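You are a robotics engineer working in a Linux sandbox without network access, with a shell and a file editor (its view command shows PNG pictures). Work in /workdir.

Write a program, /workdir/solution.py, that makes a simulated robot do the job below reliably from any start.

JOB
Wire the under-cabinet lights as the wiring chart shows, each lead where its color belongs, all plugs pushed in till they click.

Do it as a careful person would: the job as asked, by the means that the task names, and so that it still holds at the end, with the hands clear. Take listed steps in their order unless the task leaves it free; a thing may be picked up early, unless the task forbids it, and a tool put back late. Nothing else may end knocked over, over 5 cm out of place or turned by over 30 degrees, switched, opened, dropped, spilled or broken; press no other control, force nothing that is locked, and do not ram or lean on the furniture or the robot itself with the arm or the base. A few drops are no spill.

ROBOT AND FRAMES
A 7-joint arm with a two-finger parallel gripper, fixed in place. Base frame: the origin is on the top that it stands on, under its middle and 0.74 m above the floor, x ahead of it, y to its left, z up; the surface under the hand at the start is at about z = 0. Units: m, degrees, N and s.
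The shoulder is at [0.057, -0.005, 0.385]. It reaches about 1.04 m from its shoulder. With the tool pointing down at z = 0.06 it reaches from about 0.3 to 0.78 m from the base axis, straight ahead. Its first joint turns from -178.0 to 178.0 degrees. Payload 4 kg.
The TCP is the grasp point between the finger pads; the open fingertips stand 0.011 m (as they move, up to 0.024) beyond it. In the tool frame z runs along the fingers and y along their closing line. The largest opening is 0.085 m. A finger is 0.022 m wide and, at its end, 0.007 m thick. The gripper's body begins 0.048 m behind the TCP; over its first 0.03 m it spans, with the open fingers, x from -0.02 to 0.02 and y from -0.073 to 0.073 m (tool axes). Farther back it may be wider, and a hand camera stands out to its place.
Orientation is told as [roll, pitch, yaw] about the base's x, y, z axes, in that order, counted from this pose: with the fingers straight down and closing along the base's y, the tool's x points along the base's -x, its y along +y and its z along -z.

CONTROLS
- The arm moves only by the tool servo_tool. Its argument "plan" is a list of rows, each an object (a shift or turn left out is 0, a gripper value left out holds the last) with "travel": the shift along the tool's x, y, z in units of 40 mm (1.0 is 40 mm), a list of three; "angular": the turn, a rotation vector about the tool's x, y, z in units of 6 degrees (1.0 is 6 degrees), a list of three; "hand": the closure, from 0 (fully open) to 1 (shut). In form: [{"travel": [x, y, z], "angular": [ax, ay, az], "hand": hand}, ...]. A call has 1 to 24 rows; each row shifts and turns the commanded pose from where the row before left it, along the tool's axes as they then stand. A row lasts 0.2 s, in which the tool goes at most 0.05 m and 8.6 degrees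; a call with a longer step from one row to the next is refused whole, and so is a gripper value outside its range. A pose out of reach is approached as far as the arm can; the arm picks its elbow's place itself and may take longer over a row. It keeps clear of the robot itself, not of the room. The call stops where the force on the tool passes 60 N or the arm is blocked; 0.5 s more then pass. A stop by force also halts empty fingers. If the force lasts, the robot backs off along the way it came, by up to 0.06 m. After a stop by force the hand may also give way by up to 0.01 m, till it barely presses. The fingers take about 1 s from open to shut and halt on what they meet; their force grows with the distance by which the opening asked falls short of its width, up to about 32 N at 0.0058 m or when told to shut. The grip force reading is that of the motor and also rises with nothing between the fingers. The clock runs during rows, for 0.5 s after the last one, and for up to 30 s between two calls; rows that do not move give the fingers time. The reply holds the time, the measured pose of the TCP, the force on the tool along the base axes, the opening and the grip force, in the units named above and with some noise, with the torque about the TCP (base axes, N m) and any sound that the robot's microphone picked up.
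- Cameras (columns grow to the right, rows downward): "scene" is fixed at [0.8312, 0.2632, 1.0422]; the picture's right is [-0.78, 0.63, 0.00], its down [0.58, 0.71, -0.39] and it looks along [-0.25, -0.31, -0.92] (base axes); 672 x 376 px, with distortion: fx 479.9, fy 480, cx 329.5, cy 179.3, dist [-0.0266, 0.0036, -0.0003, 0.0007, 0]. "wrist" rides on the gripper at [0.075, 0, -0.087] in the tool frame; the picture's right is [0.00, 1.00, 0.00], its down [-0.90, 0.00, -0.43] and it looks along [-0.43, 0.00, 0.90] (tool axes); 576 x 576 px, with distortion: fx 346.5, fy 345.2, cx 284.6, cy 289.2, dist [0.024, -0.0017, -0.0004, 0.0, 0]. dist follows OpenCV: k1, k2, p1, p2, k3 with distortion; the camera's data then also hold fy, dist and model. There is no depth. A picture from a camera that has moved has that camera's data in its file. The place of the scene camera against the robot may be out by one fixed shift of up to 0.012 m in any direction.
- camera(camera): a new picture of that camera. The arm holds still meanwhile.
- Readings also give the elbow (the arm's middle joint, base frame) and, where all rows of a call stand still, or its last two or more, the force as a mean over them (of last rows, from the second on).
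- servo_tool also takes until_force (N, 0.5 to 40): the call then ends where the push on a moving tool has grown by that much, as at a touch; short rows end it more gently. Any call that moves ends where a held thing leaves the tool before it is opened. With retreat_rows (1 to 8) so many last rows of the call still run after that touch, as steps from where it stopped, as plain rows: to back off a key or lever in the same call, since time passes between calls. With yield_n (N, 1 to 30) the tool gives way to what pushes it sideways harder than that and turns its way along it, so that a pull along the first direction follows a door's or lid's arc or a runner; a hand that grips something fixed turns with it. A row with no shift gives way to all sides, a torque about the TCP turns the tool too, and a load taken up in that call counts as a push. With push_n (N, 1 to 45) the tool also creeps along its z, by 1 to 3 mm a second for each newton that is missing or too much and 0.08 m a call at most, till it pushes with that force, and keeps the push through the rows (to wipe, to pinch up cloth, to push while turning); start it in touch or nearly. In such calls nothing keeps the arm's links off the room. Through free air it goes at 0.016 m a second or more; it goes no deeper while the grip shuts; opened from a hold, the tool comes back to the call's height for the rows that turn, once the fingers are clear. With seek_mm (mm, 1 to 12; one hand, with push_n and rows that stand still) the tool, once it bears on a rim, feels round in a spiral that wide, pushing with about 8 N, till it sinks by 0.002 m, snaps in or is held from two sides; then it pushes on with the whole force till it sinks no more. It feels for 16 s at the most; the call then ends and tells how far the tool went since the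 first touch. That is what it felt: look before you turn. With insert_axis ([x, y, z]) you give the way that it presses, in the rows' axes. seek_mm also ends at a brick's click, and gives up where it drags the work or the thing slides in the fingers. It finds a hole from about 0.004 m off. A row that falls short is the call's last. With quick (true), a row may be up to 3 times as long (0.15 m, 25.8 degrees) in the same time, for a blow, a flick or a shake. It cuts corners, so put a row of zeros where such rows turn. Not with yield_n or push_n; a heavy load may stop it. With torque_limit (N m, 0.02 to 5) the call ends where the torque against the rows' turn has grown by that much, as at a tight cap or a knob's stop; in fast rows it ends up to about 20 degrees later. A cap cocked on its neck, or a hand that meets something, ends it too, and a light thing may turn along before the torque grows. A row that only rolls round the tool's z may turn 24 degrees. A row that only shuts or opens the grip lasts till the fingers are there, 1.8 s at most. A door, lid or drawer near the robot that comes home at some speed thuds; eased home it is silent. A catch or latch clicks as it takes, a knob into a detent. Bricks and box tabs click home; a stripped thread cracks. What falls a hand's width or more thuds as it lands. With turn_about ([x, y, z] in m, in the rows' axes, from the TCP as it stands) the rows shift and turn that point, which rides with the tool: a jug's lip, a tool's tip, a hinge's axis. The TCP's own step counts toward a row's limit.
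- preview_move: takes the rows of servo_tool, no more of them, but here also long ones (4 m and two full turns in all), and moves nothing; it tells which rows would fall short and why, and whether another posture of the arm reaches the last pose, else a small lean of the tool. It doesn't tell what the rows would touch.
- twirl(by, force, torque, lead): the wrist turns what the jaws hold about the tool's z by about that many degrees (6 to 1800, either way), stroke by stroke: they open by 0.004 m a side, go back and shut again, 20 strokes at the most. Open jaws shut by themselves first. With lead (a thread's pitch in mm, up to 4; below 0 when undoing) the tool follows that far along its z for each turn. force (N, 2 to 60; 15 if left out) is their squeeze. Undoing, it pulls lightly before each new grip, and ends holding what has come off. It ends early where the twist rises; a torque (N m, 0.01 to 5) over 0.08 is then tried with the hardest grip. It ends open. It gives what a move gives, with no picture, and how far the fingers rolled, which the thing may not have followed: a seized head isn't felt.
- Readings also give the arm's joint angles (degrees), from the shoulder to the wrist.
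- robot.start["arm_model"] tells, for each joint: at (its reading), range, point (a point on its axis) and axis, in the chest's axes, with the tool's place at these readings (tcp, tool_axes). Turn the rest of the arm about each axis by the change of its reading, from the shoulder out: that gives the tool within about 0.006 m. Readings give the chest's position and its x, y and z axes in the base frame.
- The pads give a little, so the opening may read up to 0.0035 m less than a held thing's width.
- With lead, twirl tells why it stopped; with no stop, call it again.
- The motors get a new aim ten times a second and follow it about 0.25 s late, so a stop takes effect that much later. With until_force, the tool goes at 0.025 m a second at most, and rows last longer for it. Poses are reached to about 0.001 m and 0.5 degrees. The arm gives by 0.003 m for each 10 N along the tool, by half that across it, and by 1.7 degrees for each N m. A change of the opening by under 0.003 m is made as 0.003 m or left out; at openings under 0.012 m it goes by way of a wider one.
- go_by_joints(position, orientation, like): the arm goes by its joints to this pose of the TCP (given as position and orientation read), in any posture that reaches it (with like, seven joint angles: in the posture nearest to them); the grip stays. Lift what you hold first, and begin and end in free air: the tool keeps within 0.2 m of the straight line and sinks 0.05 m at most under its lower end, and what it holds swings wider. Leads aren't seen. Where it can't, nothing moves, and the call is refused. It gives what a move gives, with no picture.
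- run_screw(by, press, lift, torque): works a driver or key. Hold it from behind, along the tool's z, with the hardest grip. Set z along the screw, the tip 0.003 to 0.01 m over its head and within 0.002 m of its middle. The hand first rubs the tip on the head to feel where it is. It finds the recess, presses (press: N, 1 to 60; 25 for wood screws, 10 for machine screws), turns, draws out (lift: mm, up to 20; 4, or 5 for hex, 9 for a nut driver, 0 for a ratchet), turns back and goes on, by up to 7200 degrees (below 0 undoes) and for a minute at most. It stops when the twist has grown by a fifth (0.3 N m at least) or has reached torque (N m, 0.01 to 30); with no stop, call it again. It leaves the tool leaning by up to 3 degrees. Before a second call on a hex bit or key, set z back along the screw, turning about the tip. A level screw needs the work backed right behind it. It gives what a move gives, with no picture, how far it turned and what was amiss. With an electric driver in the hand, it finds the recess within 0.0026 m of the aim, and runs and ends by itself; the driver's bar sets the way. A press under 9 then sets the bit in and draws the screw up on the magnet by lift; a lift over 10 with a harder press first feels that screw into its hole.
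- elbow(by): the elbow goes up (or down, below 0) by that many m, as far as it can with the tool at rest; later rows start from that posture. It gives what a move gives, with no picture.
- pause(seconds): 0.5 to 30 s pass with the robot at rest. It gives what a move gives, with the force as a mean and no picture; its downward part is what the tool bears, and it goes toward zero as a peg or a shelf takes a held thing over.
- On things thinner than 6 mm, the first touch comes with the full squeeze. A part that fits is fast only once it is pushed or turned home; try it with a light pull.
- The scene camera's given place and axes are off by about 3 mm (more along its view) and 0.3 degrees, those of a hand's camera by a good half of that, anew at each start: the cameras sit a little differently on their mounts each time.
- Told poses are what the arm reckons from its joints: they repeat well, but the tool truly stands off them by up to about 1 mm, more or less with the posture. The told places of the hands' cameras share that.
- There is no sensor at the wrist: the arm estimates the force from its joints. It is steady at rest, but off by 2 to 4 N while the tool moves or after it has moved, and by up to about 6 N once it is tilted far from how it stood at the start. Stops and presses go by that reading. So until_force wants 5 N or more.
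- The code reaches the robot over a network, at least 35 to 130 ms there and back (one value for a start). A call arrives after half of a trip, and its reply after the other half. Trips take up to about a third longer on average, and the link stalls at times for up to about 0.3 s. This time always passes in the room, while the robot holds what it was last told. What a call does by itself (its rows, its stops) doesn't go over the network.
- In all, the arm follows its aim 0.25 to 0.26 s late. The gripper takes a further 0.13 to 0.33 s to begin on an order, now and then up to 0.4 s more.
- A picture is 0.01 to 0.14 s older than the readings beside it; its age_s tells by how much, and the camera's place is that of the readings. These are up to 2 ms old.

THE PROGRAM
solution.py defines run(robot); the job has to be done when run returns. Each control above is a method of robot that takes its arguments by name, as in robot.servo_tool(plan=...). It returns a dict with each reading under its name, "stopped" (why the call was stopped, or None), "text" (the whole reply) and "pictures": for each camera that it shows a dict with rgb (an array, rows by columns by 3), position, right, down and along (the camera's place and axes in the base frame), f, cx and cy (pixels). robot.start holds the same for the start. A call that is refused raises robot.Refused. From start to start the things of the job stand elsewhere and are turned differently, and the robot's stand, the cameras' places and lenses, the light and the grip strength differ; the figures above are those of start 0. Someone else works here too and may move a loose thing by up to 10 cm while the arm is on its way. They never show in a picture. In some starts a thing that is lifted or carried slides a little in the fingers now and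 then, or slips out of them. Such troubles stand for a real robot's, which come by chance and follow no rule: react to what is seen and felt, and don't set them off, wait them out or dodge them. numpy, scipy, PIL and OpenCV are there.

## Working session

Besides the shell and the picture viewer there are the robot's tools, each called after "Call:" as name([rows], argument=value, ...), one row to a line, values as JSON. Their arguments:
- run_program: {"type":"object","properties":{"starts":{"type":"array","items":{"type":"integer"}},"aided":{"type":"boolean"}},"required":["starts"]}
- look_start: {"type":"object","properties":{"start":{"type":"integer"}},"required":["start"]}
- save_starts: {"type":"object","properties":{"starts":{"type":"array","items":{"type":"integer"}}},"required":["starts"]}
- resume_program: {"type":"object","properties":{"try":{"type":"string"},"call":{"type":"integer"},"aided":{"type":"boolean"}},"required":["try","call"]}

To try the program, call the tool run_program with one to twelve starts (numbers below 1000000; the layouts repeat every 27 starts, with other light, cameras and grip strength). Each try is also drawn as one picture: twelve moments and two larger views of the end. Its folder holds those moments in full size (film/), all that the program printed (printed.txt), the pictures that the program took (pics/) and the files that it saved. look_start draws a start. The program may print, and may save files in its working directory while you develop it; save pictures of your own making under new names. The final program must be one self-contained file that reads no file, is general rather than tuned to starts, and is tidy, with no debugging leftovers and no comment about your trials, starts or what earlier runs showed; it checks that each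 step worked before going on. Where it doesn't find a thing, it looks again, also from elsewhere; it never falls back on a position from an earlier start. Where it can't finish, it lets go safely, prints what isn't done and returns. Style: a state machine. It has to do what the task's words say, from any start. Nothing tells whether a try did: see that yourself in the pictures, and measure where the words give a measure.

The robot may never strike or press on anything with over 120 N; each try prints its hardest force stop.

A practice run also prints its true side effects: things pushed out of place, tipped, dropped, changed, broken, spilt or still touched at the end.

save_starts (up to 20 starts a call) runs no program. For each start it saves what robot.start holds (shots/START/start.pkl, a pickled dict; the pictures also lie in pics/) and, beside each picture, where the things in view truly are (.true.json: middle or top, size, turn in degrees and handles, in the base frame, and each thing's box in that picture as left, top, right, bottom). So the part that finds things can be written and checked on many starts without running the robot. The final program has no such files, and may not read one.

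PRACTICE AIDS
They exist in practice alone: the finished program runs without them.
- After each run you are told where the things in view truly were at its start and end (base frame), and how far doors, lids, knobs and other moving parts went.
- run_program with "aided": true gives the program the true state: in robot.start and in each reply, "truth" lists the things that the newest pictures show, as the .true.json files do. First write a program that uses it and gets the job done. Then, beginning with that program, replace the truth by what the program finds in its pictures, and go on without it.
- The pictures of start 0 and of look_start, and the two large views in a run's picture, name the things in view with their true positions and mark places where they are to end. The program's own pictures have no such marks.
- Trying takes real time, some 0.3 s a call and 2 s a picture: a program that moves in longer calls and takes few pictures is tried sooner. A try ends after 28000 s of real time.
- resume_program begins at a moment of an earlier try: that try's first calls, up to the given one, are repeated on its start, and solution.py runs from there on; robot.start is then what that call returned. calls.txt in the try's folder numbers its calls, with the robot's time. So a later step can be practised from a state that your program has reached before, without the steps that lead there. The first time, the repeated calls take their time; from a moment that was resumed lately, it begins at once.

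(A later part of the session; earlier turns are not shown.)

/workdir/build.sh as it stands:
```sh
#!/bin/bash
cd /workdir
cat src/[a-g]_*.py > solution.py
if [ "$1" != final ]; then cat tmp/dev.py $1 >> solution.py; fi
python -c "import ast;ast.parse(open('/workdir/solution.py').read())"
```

```bash
cd /workdir && sed -n 1140,1640p solution.py
```

```text
    board, plug = survey.board, end.plug
    u, n = np.mgrid[-0.46:0.41:0.0125, 0.065:0.30:0.0125].reshape(2, -1)
    centres = board.to_base(np.c_[u, n, np.full(len(u), BODY_WIDTH / 2)])
    shifts = (centres - plug.centre) * [1, 1, 0]
    length = np.linalg.norm(shifts, axis=1)
    cost = (50.0 * np.clip(0.035 - survey.room(end, centres), 0, None) + 100.0 * arm.strain(centres)
            + 6.0 * length + 30.0 * np.clip(0.04 - length, 0, None))
    if pivot is not None:
        ways = pivot + np.linspace(0.1, 1.0, 10)[:, None, None] * shifts
        cost += 100.0 * arm.strain(ways[-1]) + 100.0 * survey.fenced(ways).mean(0)
        if np.linalg.norm(pivot - plug.tail) > 0.04:          # a longer piece of cable cannot push
            cost += 25.0 * np.clip(shifts @ unit(plug.tail - pivot), 0, None)
    return shifts[cost.argmin()]


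# ---------------------------------------------------------------- the job

def count_near(places, plug):
    return sum(np.linalg.norm(place - plug.centre) < 0.02 for place in places)


class Wiring:
    """The state machine.  Each state is a method that returns the next one.

    A lead is taken by one plug, lifted until it hangs free and laid down on top of
    the others as that plug goes to its socket.  Its second plug then closes the loop.
    """

    MOST_SEARCHES = 3                     # for the board
    MOST_TRIES = 20                       # for one lead
    MOST_MISHAPS = 25                     # blocked or refused moves, in all

    def __init__(self, robot):
        self.robot = robot
        self.arm = Arm(robot)
        self.board, self.mount = None, np.zeros(6)
        self.searches = 0                 # for the board
        self.survey, self.wide = None, False
        self.seated = {}                  # socket: the plug that clicked into it
        self.tries = Counter()            # by line of the chart
        self.mishaps = self.snags = 0
        self.failures = defaultdict(list)  # by colour: places where taking a plug has failed
        self.cramped = []                 # places of plugs that the fingers found no room at
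        self.link = None                  # the line of the chart being worked on
        self.laid = None                  # the socket whose lead lies on top of the others
        self.spot = None                  # where that lead's loose plug was put
        self.on_top = False               # whether the chosen lead was only just put down
        self.pushed_again = set()         # sockets
        self.end = self.socket = self.grasp = self.hold = self.home = None
        self.clicks = 0                   # heard before the present plug was pushed

    def run(self):
        state = self.find_board
        while state:
            try:
                state = state()
            except (Blocked, self.robot.Refused):
                self.mishaps += 1
                if state == self.finish:
                    break
                state = self.recover if self.mishaps <= self.MOST_MISHAPS else self.finish
        for colour, first, second in self.due():
            print(f"Not done: the {colour} lead from {first} to {second}.")

    # -------- helpers

    def due(self):
        return [link for link in CHART if not set(link[1:]) <= set(self.seated)]

    def live(self):
        return [link for link in self.due() if self.tries[link] < self.MOST_TRIES]

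    def look(self, pose, opening=None):
        self.arm.travel(pose, opening)
        return Look(self.arm.picture(), self.mount, self.board)

    def look_down(self, u, n, distance, off_axis):
        target = self.board.to_base([u, n, 0.0])
        return self.look(self.arm.viewpoint(target, distance, self.board.inward_yaw, 0.0, off_axis))

    def from_near_end(self, places):
        """Places along the board, beginning on the hand's side."""
        return places if self.board.to_local(self.arm.aim[0])[0] < 0 else places[::-1]

    def holds_plug(self):
        return NARROWEST_GRIP < self.arm.opening < WIDEST_GRIP

    def let_go(self, opening=RELEASE_OPENING):
        self.arm.grip(opening)
        self.hold = None
        self.arm.shift(-0.04 * self.arm.aim[1][:, 2])

    def grip_plug(self, plug, grasp, widest=WIDEST_GRIP):
        """Comes down round a plug and grips it.  Tells whether the fingers hold it."""
        arm, (position, axes) = self.arm, grasp.pose
        arm.travel((position - 0.05 * axes[:, 2], axes), grasp.opening)
        arm.shift(0.032 * axes[:, 2])
        arm.feel(0.018 * axes[:, 2], 8.0)
        if Hold.of(plug, arm.pose).depth > -0.001:
            arm.grip(0.0)
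            if NARROWEST_GRIP < arm.opening < widest:
                self.hold = Hold.of(plug, arm.pose)
                return True
        self.let_go(grasp.opening)
        return False

    def before_socket(self, distance):
        """The tool's pose that has the held plug `distance` short of home."""
        (position, axes), _ = seating_pose(self.arm, self.board, self.socket, self.hold)
        return position + distance * self.board.out, axes

    def back_out(self, position):
        """Draws the tool straight away from the board until it is as far out as `position`."""
        distance = (position - self.arm.aim[0]) @ self.board.out
        if distance > 0.002:
            self.arm.shift(distance * self.board.out, step=0.005)

    def push(self, home, force):
        """Pushes the held plug toward `home` from just before its socket."""
        arm, out, pin = self.arm, self.board.out, PIN_LENGTHS[self.link[0]]
        ready = home[0] + (pin + 0.005) * out
        self.back_out(ready)
        arm.move((ready, home[1]), step=0.004)
        if not self.holds_plug():
            raise Blocked("the plug has left the fingers")
        arm.feel(-(pin + 0.005 + force / 1000.0) * out, force)

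    def clicked(self):
        return self.arm.heard.count("snap") > self.clicks

    def pin_entered(self):
        return (self.arm.pose[0] - self.home[0]) @ self.board.out < PIN_LENGTHS[self.link[0]] - 0.003

    # -------- finding the board

    def find_board(self):
        """Looks for the board with the scene camera; failing that, with the hand's from all round."""
        arm, self.searches = self.arm, self.searches + 1
        if self.searches > self.MOST_SEARCHES:
            return self.finish
        if self.searches == 1:
            self.board, score = search_board([View(self.robot.start["pictures"]["scene"])])
        else:
            views = []
            for bearing in np.add(SEARCH_BEARINGS, 15.0 * (self.searches - 2)):
                arm.swing(0.38 * direction(bearing) + 0.58 * UP, attitude(bearing + 180.0, -20.0))
                views.append(View(arm.picture()))
            self.board, score = search_board(views, CLEAR_ROWS)
            if score < 0.8:
                self.board, score = search_board([View(arm.picture("scene"))])
        return self.confirm_board if score > 0.7 else self.find_board

    def confirm_board(self):
        """Looks at the board from above until two findings agree."""
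        for _ in range(3):
            former = self.board
            looks = [self.look_down(u, 0.11, 0.46, 20.0) for u in self.from_near_end((-0.19, 0.19))]
            self.board, score = search_board(looks, CLEAR_ROWS)
            if score < 0.75:
                break
            shift = np.hypot(self.board.x - former.x, self.board.y - former.y)
            if shift < 0.04 and abs(wrap(self.board.yaw - former.yaw)) < 6.0:
                return self.calibrate
        return self.find_board

    def calibrate(self):
        """Measures the board's pose and the camera's seat on the sockets' holes."""
        arm, board, pictures = self.arm, self.board, []
        for u, swing, slant, distance in self.from_near_end(HOLE_VIEWS):
            target = board.to_base([u, 0.0, SOCKET_Z])
            arm.travel(arm.viewpoint(target, distance, board.inward_yaw + swing, slant, 8.0))
            pictures.append(arm.picture())
        for reach in (0.008, 0.014, 0.020):
            fitted, mount, _ = fit_sockets(pictures, board, np.zeros(6), reach)
            fitted, mount, agreeing = fit_sockets(pictures, fitted, mount, 0.003)
            if len(agreeing) >= 14 and len(set(agreeing)) >= 8:
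                self.board, self.mount = fitted, mount
                return self.take_survey
        return self.find_board

    # -------- choosing a plug

    def take_survey(self):
        if "pop" in self.arm.heard or not self.due():
            return self.check
        places = WIDE_SURVEY if self.wide else SURVEY
        looks = [self.look_down(u, n, 0.45, 15.0) for u, n in self.from_near_end(places)]
        if self.spot is not None and self.board.to_local(self.spot)[1] > 0.27 and not self.wide:
            looks.append(self.look_down(self.board.to_local(self.spot)[0], 0.24, 0.42, 15.0))
        self.survey = Survey(looks, self.board, self.seated)
        return self.choose

    def choose(self):
        """Goes on with a lead that is half plugged in, else begins the next."""
        live = self.live()
        begun = [link for link in live if set(link[1:]) & set(self.seated)]
        if begun:
            self.link = max(begun, key=lambda link: self.laid in link)
            return self.choose_second_end
        if not live:
            return self.check
        ends = [end for colour in sorted({link[0] for link in live})
                for end in self.loose_ends(colour) if not end.anchor]
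        if not ends:
            self.wide = not self.wide
            return self.take_survey if self.wide else self.check
        again = [end for end in ends if self.on_top and self.link in live and self.was_put_down(end.plug)]
        self.on_top, self.wide = bool(again), False
        self.end = again[0] if again else min(ends, key=self.first_end_cost)
        plug = self.end.plug
        if not again:
            self.link = min((link for link in live if link[0] == plug.colour),
                            key=lambda link: self.link_cost(link, ends))
        self.tries[self.link] += 1
        stuck = self.arm.strain(plug.centre) > 0.17 or count_near(self.cramped, plug)
        return self.tow if stuck or self.failures_at(plug) % 3 == 2 else self.inspect

    def loose_ends(self, colour):
        anchors = [s for link in self.due() if link[0] == colour for s in link[1:] if s in self.seated]
        return self.survey.ends(colour, anchors, self.spot)

    def failures_at(self, plug):
        return count_near(self.failures[plug.colour], plug)

    def was_put_down(self, plug):
        return (self.spot is not None and plug.colour == self.link[0] and not self.failures_at(plug)
                and np.linalg.norm(plug.centre - self.spot) < 0.025)

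    def covered(self, points):
        return any(in_loop(self.board, link, points) for link in CHART if link not in self.due())

    def first_end_cost(self, end):
        """Leads near the board go first, before loops cover them, and by an end that is easy to take."""
        board, plug = self.board, end.plug
        grasp = plan_grasp(self.arm, board, [nearest_look(self.survey.looks, plug.centre)], plug, ())
        effort = min(0.3 * grasp.cost, 1.0) if grasp else 1.2
        doubt = 0.6 * (not end.sure) + 8.0 * max(0.0, PLAIN_SCORE - plug.score)
        history = 0.6 * count_near(self.cramped, plug) + 1.5 * self.failures_at(plug)
        hooked = self.covered([plug.centre, plug.tail])
        distance = min(board.to_local(end.course)[:, 1].mean(), 0.18)
        return 50.0 * distance + effort + doubt + history + 3.5 * hooked

    def link_cost(self, link, ends):
        """A loop should not come to lie round the plugs of other leads."""
        others = [end.plug for end in ends
                  if end is not self.end and np.linalg.norm(end.plug.tail - self.end.course[-1]) > 0.02]
        caught = sum(in_loop(self.board, link, [plug.centre, plug.tail]) for plug in others)
        return caught + 0.2 * self.tries[link]

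    def choose_second_end(self):
        """Finds the loose plug of the lead just laid.  A lead in any doubt is laid afresh."""
        anchor, self.socket = self.link[1:] if self.link[1] in self.seated else self.link[:0:-1]
        ends = self.loose_ends(self.link[0])
        end = next((end for end in ends if end.anchor == anchor and end.sure), None)
        if end is None and anchor == self.laid and not self.wide:
            self.wide = True
            return self.take_survey
        self.tries[self.link] += 1
        self.end, self.wide = end, False
        if end is None or anchor != self.laid or self.failures_at(end.plug) > 1:
            return self.unplug
        sweep = loop_sweep(anchor, self.socket, end.bend)
        awkward = abs(start_winding(self.arm, self.board, self.socket, end.plug.centre, sweep)) > 178.0
        return self.unplug if awkward or self.arm.strain(end.plug.centre) > 0.17 else self.inspect

    def inspect(self):
        """Measures the chosen plug from close by and plans the grasp."""
        arm, board, end = self.arm, self.board, self.end
        side = end.plug.axes[:, 1] * np.sign(end.plug.axes[:, 1] @ board.out)
        above = arm.viewpoint(end.plug.centre, 0.19, end.plug.yaw, 15.0, 10.5)
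        aside = arm.within_reach(above[0] + 0.085 * side, above[1], end.plug.centre)
        self.failures[end.plug.colour].append(end.plug.centre)
        looks = [self.look(aside, RELEASE_OPENING), self.look(above)]
        plug = locate_plug(looks, board, end.plug)
        if plug is None or count_near([seated.centre for seated in self.seated.values()], plug):
            return self.take_survey
        end.plug = plug
        self.grasp = plan_grasp(arm, board, looks, plug, [self.socket] if end.anchor else self.link[1:])
        if self.grasp:
            return self.take
        if end.anchor:
            return self.unplug
        self.cramped.append(self.failures[plug.colour].pop())
        return self.take_survey

    # -------- plugging in

    def take(self):
        """A wide grip has caught a cable as well or, if it comes again, a plug that lies on its edge."""
        plug = self.end.plug
        if not self.grip_plug(plug, self.grasp, WIDEST_GRIP if self.failures_at(plug) > 1 else FLAT_GRIP):
            return self.take_survey
        if self.arm.opening > FLAT_GRIP:
            centre = np.r_[plug.centre[:2], max(plug.centre[2], self.board.z + self.arm.opening / 2)]
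            self.hold = Hold.of(Plug(plug.colour, centre, direction(plug.yaw)), self.arm.pose)
        return self.carry if self.end.anchor or self.on_top else self.lift

    def lift(self):
        """Draws the whole lead up, out from under whatever lies across it."""
        arm, (start, axes) = self.arm, self.arm.aim
        way = plan_lift(arm, self.board, self.covered(self.end.course))
        try:
            arm.move(*((point, axes) for point in way), step=0.018,
                     until_force=min(9.0 + 4.0 * self.snags, 21.0))
        except Blocked:
            if not self.holds_plug():
                raise
            self.snags += 1
            arm.shift(0.3 * (start - arm.aim[0]))
            return self.put_down
        return self.lay

    def lay(self):
        """Lays the hanging lead down in a line while its plug goes before a socket."""
        arm, board = self.arm, self.board
        self.socket, slant, self.spot = plan_lay(arm, self.survey, self.end, self.link[1:])
        position, axes = self.before_socket(0.03)
        way = turn("z", 1.4 * slant) @ board.out
        hover = board.to_base([SOCKETS[self.socket], 0.005, HANGING_Z]) + 0.335 * way
        arm.move((hover, axes), winding=arm.winding_at(position, axes), step=0.018)
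        arm.move((position + 0.015 * board.out + 0.025 * UP, axes), (position, axes), step=0.018)
        return self.insert

    def carry(self):
        """Brings a lead's second plug round before its socket."""
        arm, board = self.arm, self.board
        position, axes = self.before_socket(0.03)
        start, start_axes = arm.aim
        lifted = start + 0.05 * UP + 0.02 * unit((self.end.course[20] - start) * [1, 1, 0])
        lifted += board.out * max(0.0, 0.05 - board.to_local(lifted)[1])
        near = position + 0.015 * board.out + 0.03 * UP
        self.spot, self.on_top = None, False
        arm.move((lifted, start_axes), (0.25 * lifted + 0.75 * near, axes), (near, axes), (position, axes),
                 winding=arm.winding_at(position, axes), step=0.02)
        return self.insert

    def insert(self):
        """Pushes the plug straight in until it clicks."""
        self.home, self.clicks = self.before_socket(0.0), self.arm.heard.count("snap")
        self.push(self.home, 25.0)
        return self.release if self.clicked() else self.level if self.pin_entered() else self.seek

    def seek(self):
        """Feels round for a hole that the pin has missed."""
        arm = self.arm
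        self.push(self.home, 6.0)
        if not self.clicked():
            inward = -self.board.out @ arm.aim[1]
            arm.servo([STILL] * 2, push_n=25.0, seek_mm=6.0, insert_axis=inward.tolist())
            arm.aim = arm.pose
        return self.release if self.clicked() else self.level if self.pin_entered() else self.withdraw

    def level(self):
        """A pin that wedges in its hole sits askew in the fingers: tries it tipped up and down."""
        board, (position, axes) = self.board, self.home
        wedged = self.arm.pose[0]
        position = wedged - board.out * ((wedged - position) @ board.out)
        pivot = board.socket(self.socket) - PIN_LENGTHS[self.link[0]] / 2 * board.out
        for pitch in (4.0, -4.0, 8.0, -8.0):
            tip = Rotation.from_rotvec(np.radians(pitch) * board.along).as_matrix()
            self.push((pivot + tip @ (position - pivot), tip @ axes), 30.0)
            if self.clicked():
                return self.release
        return self.withdraw

    def release(self):
        colour = self.link[0]
        self.seated[self.socket] = home_plug(self.board, self.socket, colour)
        self.laid, self.failures[colour] = self.socket, []
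        self.let_go()
        return self.take_survey

    def withdraw(self):
        self.back_out(self.home[0] + 0.027 * self.board.out)
        self.on_top = not set(self.link[1:]) & set(self.seated)
        return self.put_down

    # -------- putting things right

    def put_down(self):
        """Lays the held plug on a free spot, to take it afresh."""
        arm, board = self.arm, self.board
        arm.shift(0.02 * board.out, step=0.01)
        position, axes = arm.aim
        end = End(self.hold.plug(self.link[0], arm.aim), self.end.course)
        shift = plan_shift(arm, self.survey, end)
        arm.move((np.r_[(position + shift)[:2], 0.055], axes), step=0.015)
        arm.feel(UP * (board.z + 0.003 - lowest(arm.aim, RELEASE_OPENING)), 6.0)
        self.spot = self.hold.plug(self.link[0], arm.pose).centre
        self.let_go()
        return self.take_survey

    def grip_in_socket(self, socket, plug):
        holds = [Hold(np.array([0.0, 0.0, FINGER_REACH - 0.005]), lean) for lean in (0.0, 7.0, 14.0, 21.0)]
        (position, axes), _ = min((seating_pose(self.arm, self.board, socket, hold) for hold in holds),
                                  key=lambda option: option[1])
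        position = position + plug.centre - home_plug(self.board, socket, plug.colour).centre
        return self.grip_plug(plug, Grasp((position, axes), RELEASE_OPENING, 0.0))

    def unplug(self):
        """Pulls out the one plug of a lead that is in, to lay the lead afresh."""
        arm, socket = self.arm, next(socket for socket in self.link[1:] if socket in self.seated)
        plug = self.seated[socket]
        if not self.grip_in_socket(socket, plug):
            return self.check
        heard = arm.heard
        del self.seated[socket]
        arm.shift(0.035 * self.board.out, step=0.004)
        course = self.end.course[::-1] if self.end else self.survey.trace(plug).open_ended()[1]
        arm.heard, self.end, self.laid = heard, End(plug, course), None
        return self.lift

    def tow(self):
        """Pulls a plug by its cable to where it lies free and within easy reach."""
        arm, end = self.arm, self.end
        self.failures[end.plug.colour].append(end.plug.centre)
        self.cramped = [place for place in self.cramped if not count_near([place], end.plug)]
        grasp = self.grasp = plan_cable_grasp(arm, self.survey, end)
        if grasp is None:
            return self.take_survey
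        position, axes = grasp.pose
        pivot = position + FINGER_REACH * axes[:, 2]
        shift = plan_shift(arm, self.survey, end, pivot)
        arm.travel((position + 0.02 * UP, axes), grasp.opening)
        arm.feel(-0.024 * UP, 6.0)
        if lowest(arm.pose, grasp.opening) - self.board.z < 0.009:
            if grasp.opening:
                self.pull_cable(pivot, shift)
            else:
                arm.shift(-0.002 * UP)
                arm.shift(shift * min(1.0, 0.06 / np.linalg.norm(shift)), step=0.006)
        arm.shift(0.05 * UP)
        return self.take_survey

    def pull_cable(self, pivot, shift):
        arm = self.arm
        arm.shift(0.0007 * UP)
        arm.grip(0.0)
        if 0.0015 < arm.opening < 0.0055:
            position, axes = arm.aim
            upright = attitude(swing_and_twist(axes)[1])
            goal, goal_axes = arm.within_reach(position + shift, upright, pivot + shift)
            goal = goal + UP * (self.board.z + 0.005 - lowest((goal, goal_axes), PINCH_OPENING))
            try:
                arm.move((position + 0.004 * UP, axes), (position + 0.3 * shift + 0.012 * UP, axes),
                         (goal + 0.008 * UP, goal_axes), (goal, goal_axes), step=0.012, until_force=6.0)
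            except Blocked:
                arm.shift(0.4 * (position - arm.aim[0]) * [1, 1, 0])
        arm.grip(PINCH_OPENING)

    def recover(self):
        """After a blocked move or a lost plug: lets go, lifts the hand and looks afresh."""
        arm = self.arm
        arm.aim = arm.pose
        if self.hold and self.holds_plug() and self.mishaps % 2:
            return self.put_down
        arm.grip(RELEASE_OPENING)
        self.hold, self.spot, self.on_top = None, None, False
        if arm.aim[0][2] < 0.15:
            arm.shift(0.08 * UP)
        return self.take_survey if self.survey else self.find_board

    # -------- ending

    def check(self):
        """Looks at every plug in its socket; one that has come out is due again."""
        arm, board = self.arm, self.board
        arm.heard, was_due = "", self.due()
        looks = [self.look_down(u, 0.03, 0.26, 12.0) for u in self.from_near_end(CHECK_VIEWS)]
        gaps = {socket: protrusion(nearest_look(looks, plug.centre), plug)
                for socket, plug in self.seated.items()}
        self.seated = {socket: plug for socket, plug in self.seated.items() if gaps[socket] is not None}
        for socket, plug in self.seated.items():
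            if gaps[socket] > 0.0025 and socket not in self.pushed_again:
                self.pushed_again.add(socket)
                seen = Plug(plug.colour, plug.centre + gaps[socket] * board.out, plug.axis)
                if self.grip_in_socket(socket, seen):
                    arm.feel(-(gaps[socket] + 0.015) * board.out, 25.0)
                    self.let_go()
                self.laid = None
                return self.check
        if self.due() != was_due:
            self.laid = None
        self.tries.update(2 * self.due())
        return self.take_survey if self.live() else self.finish

    def finish(self):
        """Sets down whatever the hand still holds and lifts it clear."""
        arm = self.arm
        arm.aim = arm.pose
        if self.hold and self.holds_plug():
            arm.feel(UP * (self.board.z + 0.003 - lowest(arm.aim, RELEASE_OPENING)), 6.0)
        arm.grip(RELEASE_OPENING)
        if arm.aim[0][2] < 0.25:
            arm.shift(UP * (0.25 - arm.aim[0][2]))


def run(robot):
    Wiring(robot).run()
```

```bash
cd /workdir && for f in src/[a-g]_*.py; do echo "== $f"; head -c 90 $f | cat -A | head -3; tail -n 3 $f | cat -A | cut -c1-60; done
```

```text
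== src/a_head.py
"""Wires the under-cabinet lights as the chart shows.$
$
Black: driver OUT to dimmer IN.  Bl    return Rotation.from_euler(axis, angle, degrees=True).as
$
$
== src/b_view.py
# ---------------------------------------------------------------- pictures$
$
class View:$
        return values.reshape(pixels.shape[:-1] + image.shap
$
$
== src/c_board.py
# ---------------------------------------------------------------- the board$
$
@dataclass$
    return Board(*x[:4]), x[4:], agreeing$
$
$
== src/d_leads.py
# ---------------------------------------------------------------- the leads$
$
class Look(V            end.room = 0.001 * cv2.distanceTransform(np.uint
        return ndimage.map_coordinates(end.room, self.cells(
$
== src/e_arm.py
# ---------------------------------------------------------------- the arm$
$
def attitude(y                poses.insert(-1, (np.r_[goal[:2], LOW_Z], ax
        self.move(*poses, opening=opening)$
$
== src/f_plan.py
# ---------------------------------------------------------------- grasps and tows$
$
@datac            cost += 25.0 * np.clip(shifts @ unit(plug.tail -
    return shifts[cost.argmin()]$
$
== src/g_job.py
$
# ---------------------------------------------------------------- the job$
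$
$
def run(robot):$
    Wiring(robot).run()$
```

```bash
cd /workdir && echo >> src/d_leads.py && echo >> src/e_arm.py && ./build.sh final && grep -n -B3 '^# ------' solution.py | cut -c1-80 | head -40; grep -n -E "open\(|pickle|truth|imwrite|np\.save|import os" solution.py; md5sum solution.py; cp solution.py tmp/final_candidate.py
```

```text
110-    return Rotation.from_euler(axis, angle, degrees=True).as_matrix()
111-
112-
113:# ---------------------------------------------------------------- pictures
--
156-        return values.reshape(pixels.shape[:-1] + image.shape[2:])
157-
158-
159:# ---------------------------------------------------------------- the board
--
315-    return Board(*x[:4]), x[4:], agreeing
316-
317-
318:# ---------------------------------------------------------------- the leads
--
725-        return ndimage.map_coordinates(end.room, self.cells(points), order=1
726-
727-
728:# ---------------------------------------------------------------- the arm
--
943-        self.move(*poses, opening=opening)
944-
945-
946:# ---------------------------------------------------------------- grasps an
--
1154-    return shifts[cost.argmin()]
1155-
1156-
1157:# ---------------------------------------------------------------- the job
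41cc370b20609984aef0f7b1c038b06e  solution.py
```

Call:
run_program(starts=[222,223,224,225,226,227,228,229,230,231,232,233], aided=false)

```text
start 222: the program ran to its end; ended at 675 s after 286 calls; force stops 0; side effects: none; picture: runs/032_start222/film.png
truly, at the start (base frame, m): black lead middle [0.307, -0.109, 0.003]; black plug middle [0.186, -0.223, 0.007], turned 134.0 degrees; black plug middle [0.429, 0.005, 0.007], turned 132.0 degrees; blue lead middle [0.393, -0.063, 0.003]; blue plug middle [0.266, -0.175, 0.007], turned 112.0 degrees; blue plug middle [0.52, 0.049, 0.007], turned 103.0 degrees; red lead middle [0.327, -0.17, 0.003]; red plug middle [0.197, -0.274, 0.007], turned 98.0 degrees; red plug middle [0.458, -0.067, 0.007], turned 109.0 degrees; yellow lead middle [0.736, 0.238, 0.003]; yellow plug middle [0.616, 0.122, 0.007], turned -24.0 degrees; yellow plug middle [0.856, 0.354, 0.007], turned -27.0 degrees; yellow lead middle [0.721, 0.011, 0.003]; yellow plug middle [0.589, -0.09, 0.007], turned -38.0 degrees; yellow plug middle [0.854, 0.113, 0.007], turned -43.0 degrees; yellow lead middle [0.797, 0.103, 0.003]
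truly, at the end (base frame, m): black lead middle [0.394, -0.132, 0.017]; black plug middle [0.377, -0.031, 0.032], turned -113.0 degrees; black plug middle [0.282, -0.126, 0.033], turned 54.0 degrees; blue lead middle [0.436, -0.094, 0.016]; blue plug middle [0.33, -0.075, 0.032], turned -39.0 degrees; blue plug middle [0.404, -0.001, 0.032], turned -36.0 degrees; red lead middle [0.553, 0.03, 0.018]; red plug middle [0.547, 0.139, 0.031], turned 128.0 degrees; red plug middle [0.434, 0.026, 0.033], turned 151.0 degrees; yellow lead middle [0.587, 0.058, 0.016]; yellow plug middle [0.575, 0.167, 0.032], turned -13.0 degrees; yellow plug middle [0.49, 0.082, 0.032], turned 139.0 degrees; yellow lead middle [0.699, 0.17, 0.015]; yellow plug middle [0.688, 0.28, 0.032], turned 104.0 degrees; yellow plug middle [0.603, 0.195, 0.031], turned -56.0 degrees; yellow lead middle [0.747, 0.229, 0.017]

start 223: the program ran to its end; ended at 701 s after 291 calls; force stops 0; side effects: none; picture: runs/032_start223/film.png
truly, at the start (base frame, m): black lead middle [0.589, -0.185, 0.003]; black plug middle [0.714, -0.295, 0.007], turned -155.0 degrees; black plug middle [0.464, -0.075, 0.007], turned -162.0 degrees; blue lead middle [0.648, -0.115, 0.004]; blue plug middle [0.805, -0.165, 0.007], turned 173.0 degrees; blue plug middle [0.5, -0.037, 0.007], turned -159.0 degrees; red lead middle [0.699, -0.09, 0.003]; red plug middle [0.79, -0.228, 0.007], turned -142.0 degrees; red plug middle [0.609, 0.05, 0.007], turned -130.0 degrees; yellow lead middle [0.34, 0.043, 0.003]; yellow plug middle [0.433, -0.095, 0.007], turned 56.0 degrees; yellow plug middle [0.247, 0.181, 0.007], turned 53.0 degrees; yellow lead middle [0.434, 0.133, 0.003]; yellow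 plug middle [0.544, 0.008, 0.007], turned 65.0 degrees; yellow plug middle [0.324, 0.258, 0.007], turned 61.0 degrees; yellow lead middle [0.468, 0.223, 0.003]
truly, at the end (base frame, m): black lead middle [0.663, -0.207, 0.016]; black plug middle [0.561, -0.224, 0.032], turned 14.0 degrees; black plug middle [0.656, -0.319, 0.032], turned 125.0 degrees; blue lead middle [0.626, -0.166, 0.018]; blue plug middle [0.531, -0.197, 0.032], turned -1.0 degrees; blue plug middle [0.605, -0.271, 0.032], turned 92.0 degrees; red lead middle [0.501, -0.049, 0.017]; red plug middle [0.391, -0.054, 0.032], turned -151.0 degrees; red plug middle [0.504, -0.167, 0.032], turned 122.0 degrees; yellow lead middle [0.359, 0.098, 0.014]; yellow plug middle [0.25, 0.087, 0.032], turned 136.0 degrees; yellow plug middle [0.335, 0.003, 0.031], turned 44.0 degrees; yellow lead middle [0.473, -0.016, 0.016]; yellow plug middle [0.363, -0.026, 0.032], turned 117.0 degrees; yellow plug middle [0.448, -0.111, 0.032], turned 37.0 degrees; yellow lead middle [0.303, 0.145, 0.019]

start 224: the program ran to its end; ended at 762 s after 320 calls; force stops 0; side effects: none; picture: runs/032_start224/film.png
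truly, at the start (base frame, m): black lead middle [0.382, -0.075, 0.004]; black plug middle [0.268, -0.197, 0.007], turned 45.0 degrees; black plug middle [0.494, 0.049, 0.007], turned 141.0 degrees; blue lead middle [0.332, -0.149, 0.003]; blue plug middle [0.181, -0.225, 0.007], turned 85.0 degrees; blue plug middle [0.484, -0.073, 0.007], turned 75.0 degrees; red lead middle [0.488, -0.161, 0.003]; red plug middle [0.39, -0.296, 0.007], turned 114.0 degrees; red plug middle [0.585, -0.025, 0.007], turned 125.0 degrees; yellow lead middle [0.693, 0.26, 0.003]; yellow plug middle [0.583, 0.135, 0.007], turned -20.0 degrees; yellow plug middle [0.803, 0.385, 0.007], turned -22.0 degrees; yellow lead middle [0.689, 0.158, 0.003]; yellow plug middle [0.569, 0.042, 0.007], turned -22.0 degrees; yellow plug middle [0.81, 0.273, 0.007], turned -27.0 degrees; yellow lead middle [0.785, 0.122, 0.003]
truly, at the end (base frame, m): black lead middle [0.394, -0.132, 0.016]; black plug middle [0.282, -0.126, 0.033], turned -125.0 degrees; black plug middle [0.377, -0.031, 0.032], turned 122.0 degrees; blue lead middle [0.436, -0.094, 0.016]; blue plug middle [0.33, -0.075, 0.032], turned -125.0 degrees; blue plug middle [0.404, -0.001, 0.032], turned 142.0 degrees; red lead middle [0.552, 0.03, 0.016]; red plug middle [0.434, 0.026, 0.033], turned -53.0 degrees; red plug middle [0.547, 0.139, 0.032], turned 156.0 degrees; yellow lead middle [0.699, 0.17, 0.016]; yellow plug middle [0.688, 0.28, 0.032], turned -112.0 degrees; yellow plug middle [0.603, 0.195, 0.032], turned 179.0 degrees; yellow lead middle [0.746, 0.229, 0.017]; yellow plug middle [0.759, 0.351, 0.032], turned 41.0 degrees; yellow plug middle [0.632, 0.224, 0.032], turned 154.0 degrees; yellow lead middle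 [0.587, 0.058, 0.017]

start 225: the program ran to its end; ended at 701 s after 295 calls; force stops 0; side effects: none; picture: runs/032_start225/film.png
truly, at the start (base frame, m): black lead middle [0.613, -0.143, 0.003]; black plug middle [0.742, -0.249, 0.007], turned -153.0 degrees; black plug middle [0.484, -0.037, 0.007], turned -160.0 degrees; blue lead middle [0.624, -0.097, 0.003]; blue plug middle [0.753, -0.206, 0.007], turned -169.0 degrees; blue plug middle [0.495, 0.013, 0.007], turned -178.0 degrees; red lead middle [0.646, -0.025, 0.003]; red plug middle [0.758, -0.148, 0.007], turned -168.0 degrees; red plug middle [0.533, 0.098, 0.007], turned -157.0 degrees; yellow lead middle [0.43, 0.233, 0.003]; yellow plug middle [0.56, 0.127, 0.007], turned 72.0 degrees; yellow plug middle [0.301, 0.338, 0.007], turned 70.0 degrees; yellow lead middle [0.299, 0.252, 0.003]; yellow plug middle [0.411, 0.129, 0.007], turned 66.0 degrees; yellow plug middle [0.187, 0.376, 0.007], turned 62.0 degrees; yellow lead middle [0.25, 0.228, 0.003]
truly, at the end (base frame, m): black lead middle [0.627, -0.1, 0.016]; black plug middle [0.621, -0.213, 0.033], turned 29.0 degrees; black plug middle [0.526, -0.118, 0.032], turned -145.0 degrees; blue lead middle [0.591, -0.06, 0.018]; blue plug middle [0.496, -0.091, 0.032], turned -36.0 degrees; blue plug middle [0.57, -0.165, 0.032], turned 157.0 degrees; red lead middle [0.466, 0.058, 0.017]; red plug middle [0.356, 0.052, 0.032], turned 152.0 degrees; red plug middle [0.469, -0.061, 0.032], turned -151.0 degrees; yellow lead middle [0.267, 0.252, 0.019]; yellow plug middle [0.271, 0.137, 0.033], turned 43.0 degrees; yellow plug middle [0.144, 0.264, 0.032], turned 178.0 degrees; yellow lead middle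 [0.438, 0.09, 0.016]; yellow plug middle [0.328, 0.08, 0.032], turned 134.0 degrees; yellow plug middle [0.412, -0.005, 0.032], turned -143.0 degrees; yellow lead middle [0.323, 0.205, 0.015]

start 226: the program ran to its end; ended at 773 s after 329 calls; force stops 0; side effects: none; picture: runs/032_start226/film.png
truly, at the start (base frame, m): black lead middle [0.548, -0.132, 0.003]; black plug middle [0.658, -0.257, 0.007], turned -138.0 degrees; black plug middle [0.437, -0.007, 0.007], turned -154.0 degrees; blue lead middle [0.626, -0.17, 0.003]; blue plug middle [0.745, -0.289, 0.007], turned 171.0 degrees; blue plug middle [0.506, -0.051, 0.007], turned -178.0 degrees; red lead middle [0.604, -0.055, 0.003]; red plug middle [0.748, -0.141, 0.007], turned -151.0 degrees; red plug middle [0.461, 0.03, 0.007], turned -141.0 degrees; yellow lead middle [0.263, 0.169, 0.003]; yellow plug middle [0.384, 0.054, 0.007], turned 68.0 degrees; yellow plug middle [0.142, 0.284, 0.007], turned 66.0 degrees; yellow lead middle [0.394, 0.191, 0.003]; yellow plug middle [0.521, 0.082, 0.007], turned 73.0 degrees; yellow plug middle [0.268, 0.299, 0.007], turned 69.0 degrees; yellow lead middle [0.412, 0.324, 0.003]
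truly, at the end (base frame, m): black lead middle [0.627, -0.101, 0.016]; black plug middle [0.526, -0.118, 0.032], turned 21.0 degrees; black plug middle [0.621, -0.213, 0.032], turned -64.0 degrees; blue lead middle [0.59, -0.059, 0.018]; blue plug middle [0.57, -0.165, 0.032], turned -21.0 degrees; blue plug middle [0.496, -0.091, 0.032], turned -121.0 degrees; red lead middle [0.465, 0.057, 0.015]; red plug middle [0.356, 0.052, 0.032], turned 142.0 degrees; red plug middle [0.469, -0.061, 0.032], turned -124.0 degrees; yellow lead middle [0.266, 0.251, 0.017]; yellow plug middle [0.144, 0.264, 0.033], turned 40.0 degrees; yellow plug middle [0.271, 0.137, 0.033], turned -126.0 degrees; yellow lead middle [0.325, 0.203, 0.017]; yellow plug middle [0.299, 0.109, 0.033], turned 111.0 degrees; yellow plug middle [0.215, 0.193, 0.033], turned -133.0 degrees; yellow lead middle [0.437, 0.091, 0.017]

start 227: the program ran to its end; ended at 653 s after 282 calls; force stops 0; side effects: none; picture: runs/032_start227/film.png
truly, at the start (base frame, m): black lead middle [0.352, -0.101, 0.003]; black plug middle [0.225, -0.209, 0.007], turned 141.0 degrees; black plug middle [0.479, 0.007, 0.007], turned 100.0 degrees; blue lead middle [0.321, -0.178, 0.003]; blue plug middle [0.221, -0.313, 0.007], turned 105.0 degrees; blue plug middle [0.414, -0.039, 0.007], turned 60.0 degrees; red lead middle [0.524, -0.161, 0.003]; red plug middle [0.424, -0.295, 0.007], turned 113.0 degrees; red plug middle [0.624, -0.028, 0.007], turned 124.0 degrees; yellow lead middle [0.708, 0.084, 0.003]; yellow plug middle [0.578, -0.02, 0.007], turned -30.0 degrees; yellow plug middle [0.838, 0.189, 0.007], turned -32.0 degrees; yellow lead middle [0.634, 0.202, 0.003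]; yellow plug middle [0.527, 0.075, 0.007], turned -16.0 degrees; yellow plug middle [0.742, 0.329, 0.007], turned -21.0 degrees; yellow lead middle [0.783, 0.006, 0.003]
truly, at the end (base frame, m): black lead middle [0.393, -0.134, 0.015]; black plug middle [0.282, -0.126, 0.032], turned -135.0 degrees; black plug middle [0.377, -0.031, 0.031], turned -50.0 degrees; blue lead middle [0.436, -0.094, 0.016]; blue plug middle [0.404, -0.001, 0.032], turned -21.0 degrees; blue plug middle [0.33, -0.075, 0.032], turned 55.0 degrees; red lead middle [0.553, 0.03, 0.02]; red plug middle [0.434, 0.026, 0.033], turned -29.0 degrees; red plug middle [0.547, 0.139, 0.032], turned 146.0 degrees; yellow lead middle [0.587, 0.058, 0.016]; yellow plug middle [0.575, 0.167, 0.032], turned -14.0 degrees; yellow plug middle [0.49, 0.082, 0.032], turned -178.0 degrees; yellow lead middle [0.698, 0.17, 0.016]; yellow plug middle [0.688, 0.28, 0.032], turned -44.0 degrees; yellow plug middle [0.603, 0.195, 0.032], turned 174.0 degrees; yellow lead middle [0.747, 0.229, 0.017]

start 228: the program ran to its end; ended at 837 s after 355 calls; force stops 0; side effects: none; picture: runs/032_start228/film.png
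truly, at the start (base frame, m): black lead middle [0.656, -0.295, 0.003]; black plug middle [0.785, -0.401, 0.007], turned -153.0 degrees; black plug middle [0.527, -0.19, 0.007], turned -160.0 degrees; blue lead middle [0.665, -0.12, 0.003]; blue plug middle [0.81, -0.208, 0.007], turned -161.0 degrees; blue plug middle [0.521, -0.032, 0.007], turned -170.0 degrees; red lead middle [0.563, -0.14, 0.003]; red plug middle [0.715, -0.207, 0.007], turned -144.0 degrees; red plug middle [0.41, -0.073, 0.007], turned -133.0 degrees; yellow lead middle [0.305, 0.063, 0.003]; yellow plug middle [0.438, -0.039, 0.007], turned 74.0 degrees; yellow plug middle [0.173, 0.164, 0.007], turned 72.0 degrees; yellow lead middle [0.449, 0.159, 0.003]; yellow plug middle [0.564, 0.039, 0.007], turned 68.0 degrees; yellow plug middle [0.334, 0.28, 0.007], turned 63.0 degrees; yellow lead middle [0.372, 0.176, 0.003]
truly, at the end (base frame, m): black lead middle [0.662, -0.207, 0.016]; black plug middle [0.561, -0.224, 0.032], turned 7.0 degrees; black plug middle [0.656, -0.319, 0.032], turned -169.0 degrees; blue lead middle [0.626, -0.165, 0.018]; blue plug middle [0.605, -0.271, 0.032], turned -34.0 degrees; blue plug middle [0.531, -0.197, 0.032], turned -157.0 degrees; red lead middle [0.503, -0.051, 0.015]; red plug middle [0.391, -0.054, 0.032], turned -44.0 degrees; red plug middle [0.504, -0.167, 0.032], turned -133.0 degrees; yellow lead middle [0.359, 0.098, 0.016]; yellow plug middle [0.335, 0.002, 0.033], turned 38.0 degrees; yellow plug middle [0.25, 0.087, 0.032], turned -53.0 degrees; yellow lead middle [0.473, -0.016, 0.017]; yellow plug middle [0.363, -0.026, 0.033], turned 116.0 degrees; yellow plug middle [0.448, -0.111, 0.032], turned -22.0 degrees; yellow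 lead middle [0.303, 0.144, 0.021]

start 229: the program ran to its end; ended at 704 s after 308 calls; force stops 0; side effects: none; picture: runs/032_start229/film.png
truly, at the start (base frame, m): black lead middle [0.706, -0.245, 0.003]; black plug middle [0.84, -0.344, 0.007], turned -150.0 degrees; black plug middle [0.572, -0.145, 0.007], turned -157.0 degrees; blue lead middle [0.644, -0.052, 0.003]; blue plug middle [0.722, -0.202, 0.007], turned 159.0 degrees; blue plug middle [0.566, 0.098, 0.007], turned -83.0 degrees; red lead middle [0.732, -0.064, 0.003]; red plug middle [0.818, -0.207, 0.007], turned -179.0 degrees; red plug middle [0.646, 0.079, 0.007], turned -168.0 degrees; yellow lead middle [0.489, 0.118, 0.005]; yellow plug middle [0.635, 0.036, 0.008], turned 155.0 degrees; yellow plug middle [0.352, 0.212, 0.007], turned 82.0 degrees; yellow lead middle [0.356, 0.092, 0.003]; yellow plug middle [0.494, -0.001, 0.007], turned 78.0 degrees; yellow plug middle [0.218, 0.185, 0.007], turned 81.0 degrees; yellow lead middle [0.576, 0.221, 0.003]
truly, at the end (base frame, m): black lead middle [0.697, -0.171, 0.016]; black plug middle [0.596, -0.188, 0.032], turned -29.0 degrees; black plug middle [0.692, -0.284, 0.032], turned -154.0 degrees; blue lead middle [0.662, -0.131, 0.018]; blue plug middle [0.566, -0.162, 0.032], turned -11.0 degrees; blue plug middle [0.641, -0.236, 0.032], turned -68.0 degrees; red lead middle [0.535, -0.013, 0.017]; red plug middle [0.54, -0.132, 0.032], turned -52.0 degrees; red plug middle [0.427, -0.019, 0.032], turned 178.0 degrees; yellow lead middle [0.338, 0.18, 0.02]; yellow plug middle [0.342, 0.066, 0.032], turned 30.0 degrees; yellow plug middle [0.215, 0.193, 0.033], turned -132.0 degrees; yellow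 lead middle [0.508, 0.021, 0.017]; yellow plug middle [0.483, -0.075, 0.032], turned -12.0 degrees; yellow plug middle [0.398, 0.01, 0.032], turned -173.0 degrees; yellow lead middle [0.394, 0.134, 0.016]

start 230: the program ran to its end; ended at 729 s after 312 calls; force stops 0; side effects: none; picture: runs/032_start230/film.png
truly, at the start (base frame, m): black lead middle [0.387, -0.048, 0.003]; black plug middle [0.293, -0.183, 0.007], turned 167.0 degrees; black plug middle [0.499, 0.076, 0.007], turned 152.0 degrees; blue lead middle [0.3, -0.113, 0.003]; blue plug middle [0.21, -0.253, 0.007], turned 105.0 degrees; blue plug middle [0.413, 0.012, 0.007], turned 77.0 degrees; red lead middle [0.431, -0.183, 0.003]; red plug middle [0.297, -0.282, 0.007], turned 96.0 degrees; red plug middle [0.565, -0.083, 0.007], turned 107.0 degrees; yellow lead middle [0.673, 0.238, 0.003]; yellow plug middle [0.555, 0.12, 0.007], turned -23.0 degrees; yellow plug middle [0.79, 0.357, 0.007], turned -25.0 degrees; yellow lead middle [0.7, 0.121, 0.003]; yellow plug middle [0.619, -0.025, 0.007], turned -5.0 degrees; yellow plug middle [0.781, 0.266, 0.007], turned -9.0 degrees; yellow lead middle [0.713, 0.029, 0.003]
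truly, at the end (base frame, m): black lead middle [0.395, -0.132, 0.02]; black plug middle [0.377, -0.031, 0.033], turned -56.0 degrees; black plug middle [0.282, -0.126, 0.033], turned 55.0 degrees; blue lead middle [0.435, -0.095, 0.016]; blue plug middle [0.404, -0.001, 0.032], turned 171.0 degrees; blue plug middle [0.329, -0.075, 0.032], turned 44.0 degrees; red lead middle [0.553, 0.03, 0.019]; red plug middle [0.547, 0.139, 0.032], turned -5.0 degrees; red plug middle [0.434, 0.026, 0.032], turned 155.0 degrees; yellow lead middle [0.587, 0.058, 0.016]; yellow plug middle [0.575, 0.167, 0.032], turned -24.0 degrees; yellow plug middle [0.49, 0.082, 0.032], turned 116.0 degrees; yellow lead middle [0.699, 0.171, 0.016]; yellow plug middle [0.688, 0.28, 0.032], turned -16.0 degrees; yellow plug middle [0.603, 0.196, 0.032], turned -136.0 degrees; yellow lead middle [0.747, 0.229, 0.016]

start 231: the program ran to its end; ended at 676 s after 288 calls; force stops 0; side effects: none; picture: runs/032_start231/film.png
truly, at the start (base frame, m): black lead middle [0.397, -0.068, 0.003]; black plug middle [0.271, -0.177, 0.007], turned 132.0 degrees; black plug middle [0.524, 0.041, 0.007], turned 93.0 degrees; blue lead middle [0.308, -0.161, 0.004]; blue plug middle [0.206, -0.296, 0.007], turned 82.0 degrees; blue plug middle [0.403, -0.023, 0.007], turned 58.0 degrees; red lead middle [0.499, -0.166, 0.003]; red plug middle [0.428, -0.317, 0.007], turned 125.0 degrees; red plug middle [0.569, -0.016, 0.007], turned 135.0 degrees; yellow lead middle [0.683, 0.208, 0.003]; yellow plug middle [0.554, 0.102, 0.007], turned -29.0 degrees; yellow plug middle [0.811, 0.314, 0.007], turned -31.0 degrees; yellow lead middle [0.781, 0.1, 0.005]; yellow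 plug middle [0.673, -0.03, 0.007], turned -74.0 degrees; yellow plug middle [0.899, 0.215, 0.007], turned 61.0 degrees; yellow lead middle [0.759, 0.007, 0.003]
truly, at the end (base frame, m): black lead middle [0.394, -0.133, 0.016]; black plug middle [0.282, -0.126, 0.033], turned -125.0 degrees; black plug middle [0.377, -0.031, 0.032], turned 143.0 degrees; blue lead middle [0.436, -0.094, 0.016]; blue plug middle [0.404, -0.001, 0.032], turned -64.0 degrees; blue plug middle [0.33, -0.075, 0.032], turned 126.0 degrees; red lead middle [0.552, 0.031, 0.016]; red plug middle [0.434, 0.026, 0.032], turned -46.0 degrees; red plug middle [0.547, 0.139, 0.032], turned -163.0 degrees; yellow lead middle [0.7, 0.171, 0.017]; yellow plug middle [0.688, 0.28, 0.032], turned -16.0 degrees; yellow plug middle [0.603, 0.195, 0.032], turned 164.0 degrees; yellow lead middle [0.747, 0.229, 0.02]; yellow plug middle [0.759, 0.351, 0.032], turned 41.0 degrees; yellow plug middle [0.632, 0.224, 0.032], turned 176.0 degrees; yellow lead middle [0.587, 0.058, 0.017]

start 232: the program ran to its end; ended at 866 s after 366 calls; force stops 0; side effects: none; picture: runs/032_start232/film.png
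truly, at the start (base frame, m): black lead middle [0.589, 0.311, 0.003]; black plug middle [0.752, 0.284, 0.007], turned -85.0 degrees; black plug middle [0.425, 0.336, 0.007], turned -146.0 degrees; blue lead middle [0.701, 0.321, 0.003]; blue plug middle [0.869, 0.323, 0.007], turned -114.0 degrees; blue plug middle [0.537, 0.296, 0.007], turned -163.0 degrees; red lead middle [0.544, 0.405, 0.003]; red plug middle [0.711, 0.413, 0.007], turned -117.0 degrees; red plug middle [0.378, 0.396, 0.007], turned -107.0 degrees; yellow lead middle [0.243, 0.4, 0.003]; yellow plug middle [0.402, 0.449, 0.007], turned 129.0 degrees; yellow plug middle [0.083, 0.35, 0.007], turned 127.0 degrees; yellow lead middle [0.251, 0.486, 0.003]; yellow plug middle [0.416, 0.508, 0.007], turned 121.0 degrees; yellow plug middle [0.085, 0.464, 0.007], turned 117.0 degrees; yellow lead middle [0.201, 0.555, 0.003]
truly, at the end (base frame, m): black lead middle [0.609, 0.37, 0.015]; black plug middle [0.554, 0.289, 0.032], turned -74.0 degrees; black plug middle [0.69, 0.288, 0.032], turned -171.0 degrees; blue lead middle [0.559, 0.375, 0.017]; blue plug middle [0.515, 0.286, 0.032], turned 1.0 degrees; blue plug middle [0.62, 0.286, 0.032], turned 169.0 degrees; red lead middle [0.389, 0.369, 0.016]; red plug middle [0.315, 0.288, 0.032], turned 88.0 degrees; red plug middle [0.475, 0.288, 0.032], turned -116.0 degrees; yellow lead middle [0.185, 0.373, 0.016]; yellow plug middle [0.235, 0.288, 0.033], turned 87.0 degrees; yellow plug middle [0.115, 0.288, 0.033], turned -98.0 degrees; yellow lead middle [0.112, 0.367, 0.021]; yellow plug middle [0.015, 0.288, 0.033], turned 82.0 degrees; yellow plug middle [0.195, 0.288, 0.033], turned -102.0 degrees; yellow lead middle [0.345,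 0.373, 0.017]

start 233: the program ran to its end; ended at 868 s after 367 calls; force stops 0; side effects: none; picture: runs/032_start233/film.png
truly, at the start (base frame, m): black lead middle [0.647, -0.226, 0.003]; black plug middle [0.771, -0.337, 0.007], turned -156.0 degrees; black plug middle [0.523, -0.114, 0.007], turned -163.0 degrees; blue lead middle [0.586, -0.102, 0.003]; blue plug middle [0.743, -0.162, 0.007], turned -49.0 degrees; blue plug middle [0.435, -0.027, 0.007], turned -114.0 degrees; red lead middle [0.77, -0.234, 0.003]; red plug middle [0.895, -0.344, 0.007], turned -117.0 degrees; red plug middle [0.646, -0.121, 0.007], turned 136.0 degrees; yellow lead middle [0.367, 0.111, 0.003]; yellow plug middle [0.479, -0.013, 0.007], turned 64.0 degrees; yellow plug middle [0.256, 0.235, 0.007], turned 61.0 degrees; yellow lead middle [0.538, 0.168, 0.003]; yellow plug middle [0.634, 0.032, 0.007], turned 59.0 degrees; yellow plug middle [0.442, 0.305, 0.007], turned 55.0 degrees; yellow lead middle [0.457, 0.101, 0.003]
truly, at the end (base frame, m): black lead middle [0.697, -0.171, 0.016]; black plug middle [0.692, -0.284, 0.032], turned -35.0 degrees; black plug middle [0.596, -0.188, 0.032], turned -153.0 degrees; blue lead middle [0.662, -0.131, 0.018]; blue plug middle [0.566, -0.162, 0.032], turned 28.0 degrees; blue plug middle [0.641, -0.236, 0.032], turned -156.0 degrees; red lead middle [0.537, -0.014, 0.019]; red plug middle [0.427, -0.019, 0.033], turned 47.0 degrees; red plug middle [0.54, -0.132, 0.032], turned -150.0 degrees; yellow lead middle [0.395, 0.134, 0.016]; yellow plug middle [0.285, 0.123, 0.033], turned 125.0 degrees; yellow plug middle [0.37, 0.038, 0.033], turned -149.0 degrees; yellow lead middle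 [0.339, 0.179, 0.021]; yellow plug middle [0.215, 0.193, 0.033], turned 36.0 degrees; yellow plug middle [0.342, 0.066, 0.032], turned -137.0 degrees; yellow lead middle [0.508, 0.021, 0.017]
```

```bash
cd /workdir && ls runs/032_start222 && ls runs/032_start222/film && for s in $(seq 222 233); do d=runs/032_start$s; echo "== $s printed: [$(cat $d/printed.txt | head -5)]"; done; head -20 runs/032_start222/calls.txt | cut -c1-250
```

```text
calls.txt
film
film.png
pics
printed.txt
solution.py
00_0s.png
01_22s.png
02_55s.png
03_94s.png
04_130s.png
05_164s.png
06_207s.png
07_264s.png
08_347s.png
09_448s.png
10_575s.png
11_675s.png
== 222 printed: []
== 223 printed: []
== 224 printed: []
== 225 printed: []
== 226 printed: []
== 227 printed: []
== 228 printed: []
== 229 printed: []
== 230 printed: []
== 231 printed: []
== 232 printed: []
== 233 printed: []
1 5.6 s go_by_joints
2 5.7 s camera
3 9.4 s go_by_joints
4 9.5 s camera
5 12.0 s go_by_joints
6 13.0 s servo_tool
7 13.1 s camera
8 14.1 s servo_tool
9 17.4 s go_by_joints
10 18.4 s servo_tool
11 18.5 s camera
12 20.3 s servo_tool
13 20.4 s camera
14 22.4 s servo_tool
15 22.5 s camera
16 23.6 s servo_tool
17 25.9 s go_by_joints
18 26.9 s servo_tool
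19 27.0 s camera
20 28.6 s servo_tool
```

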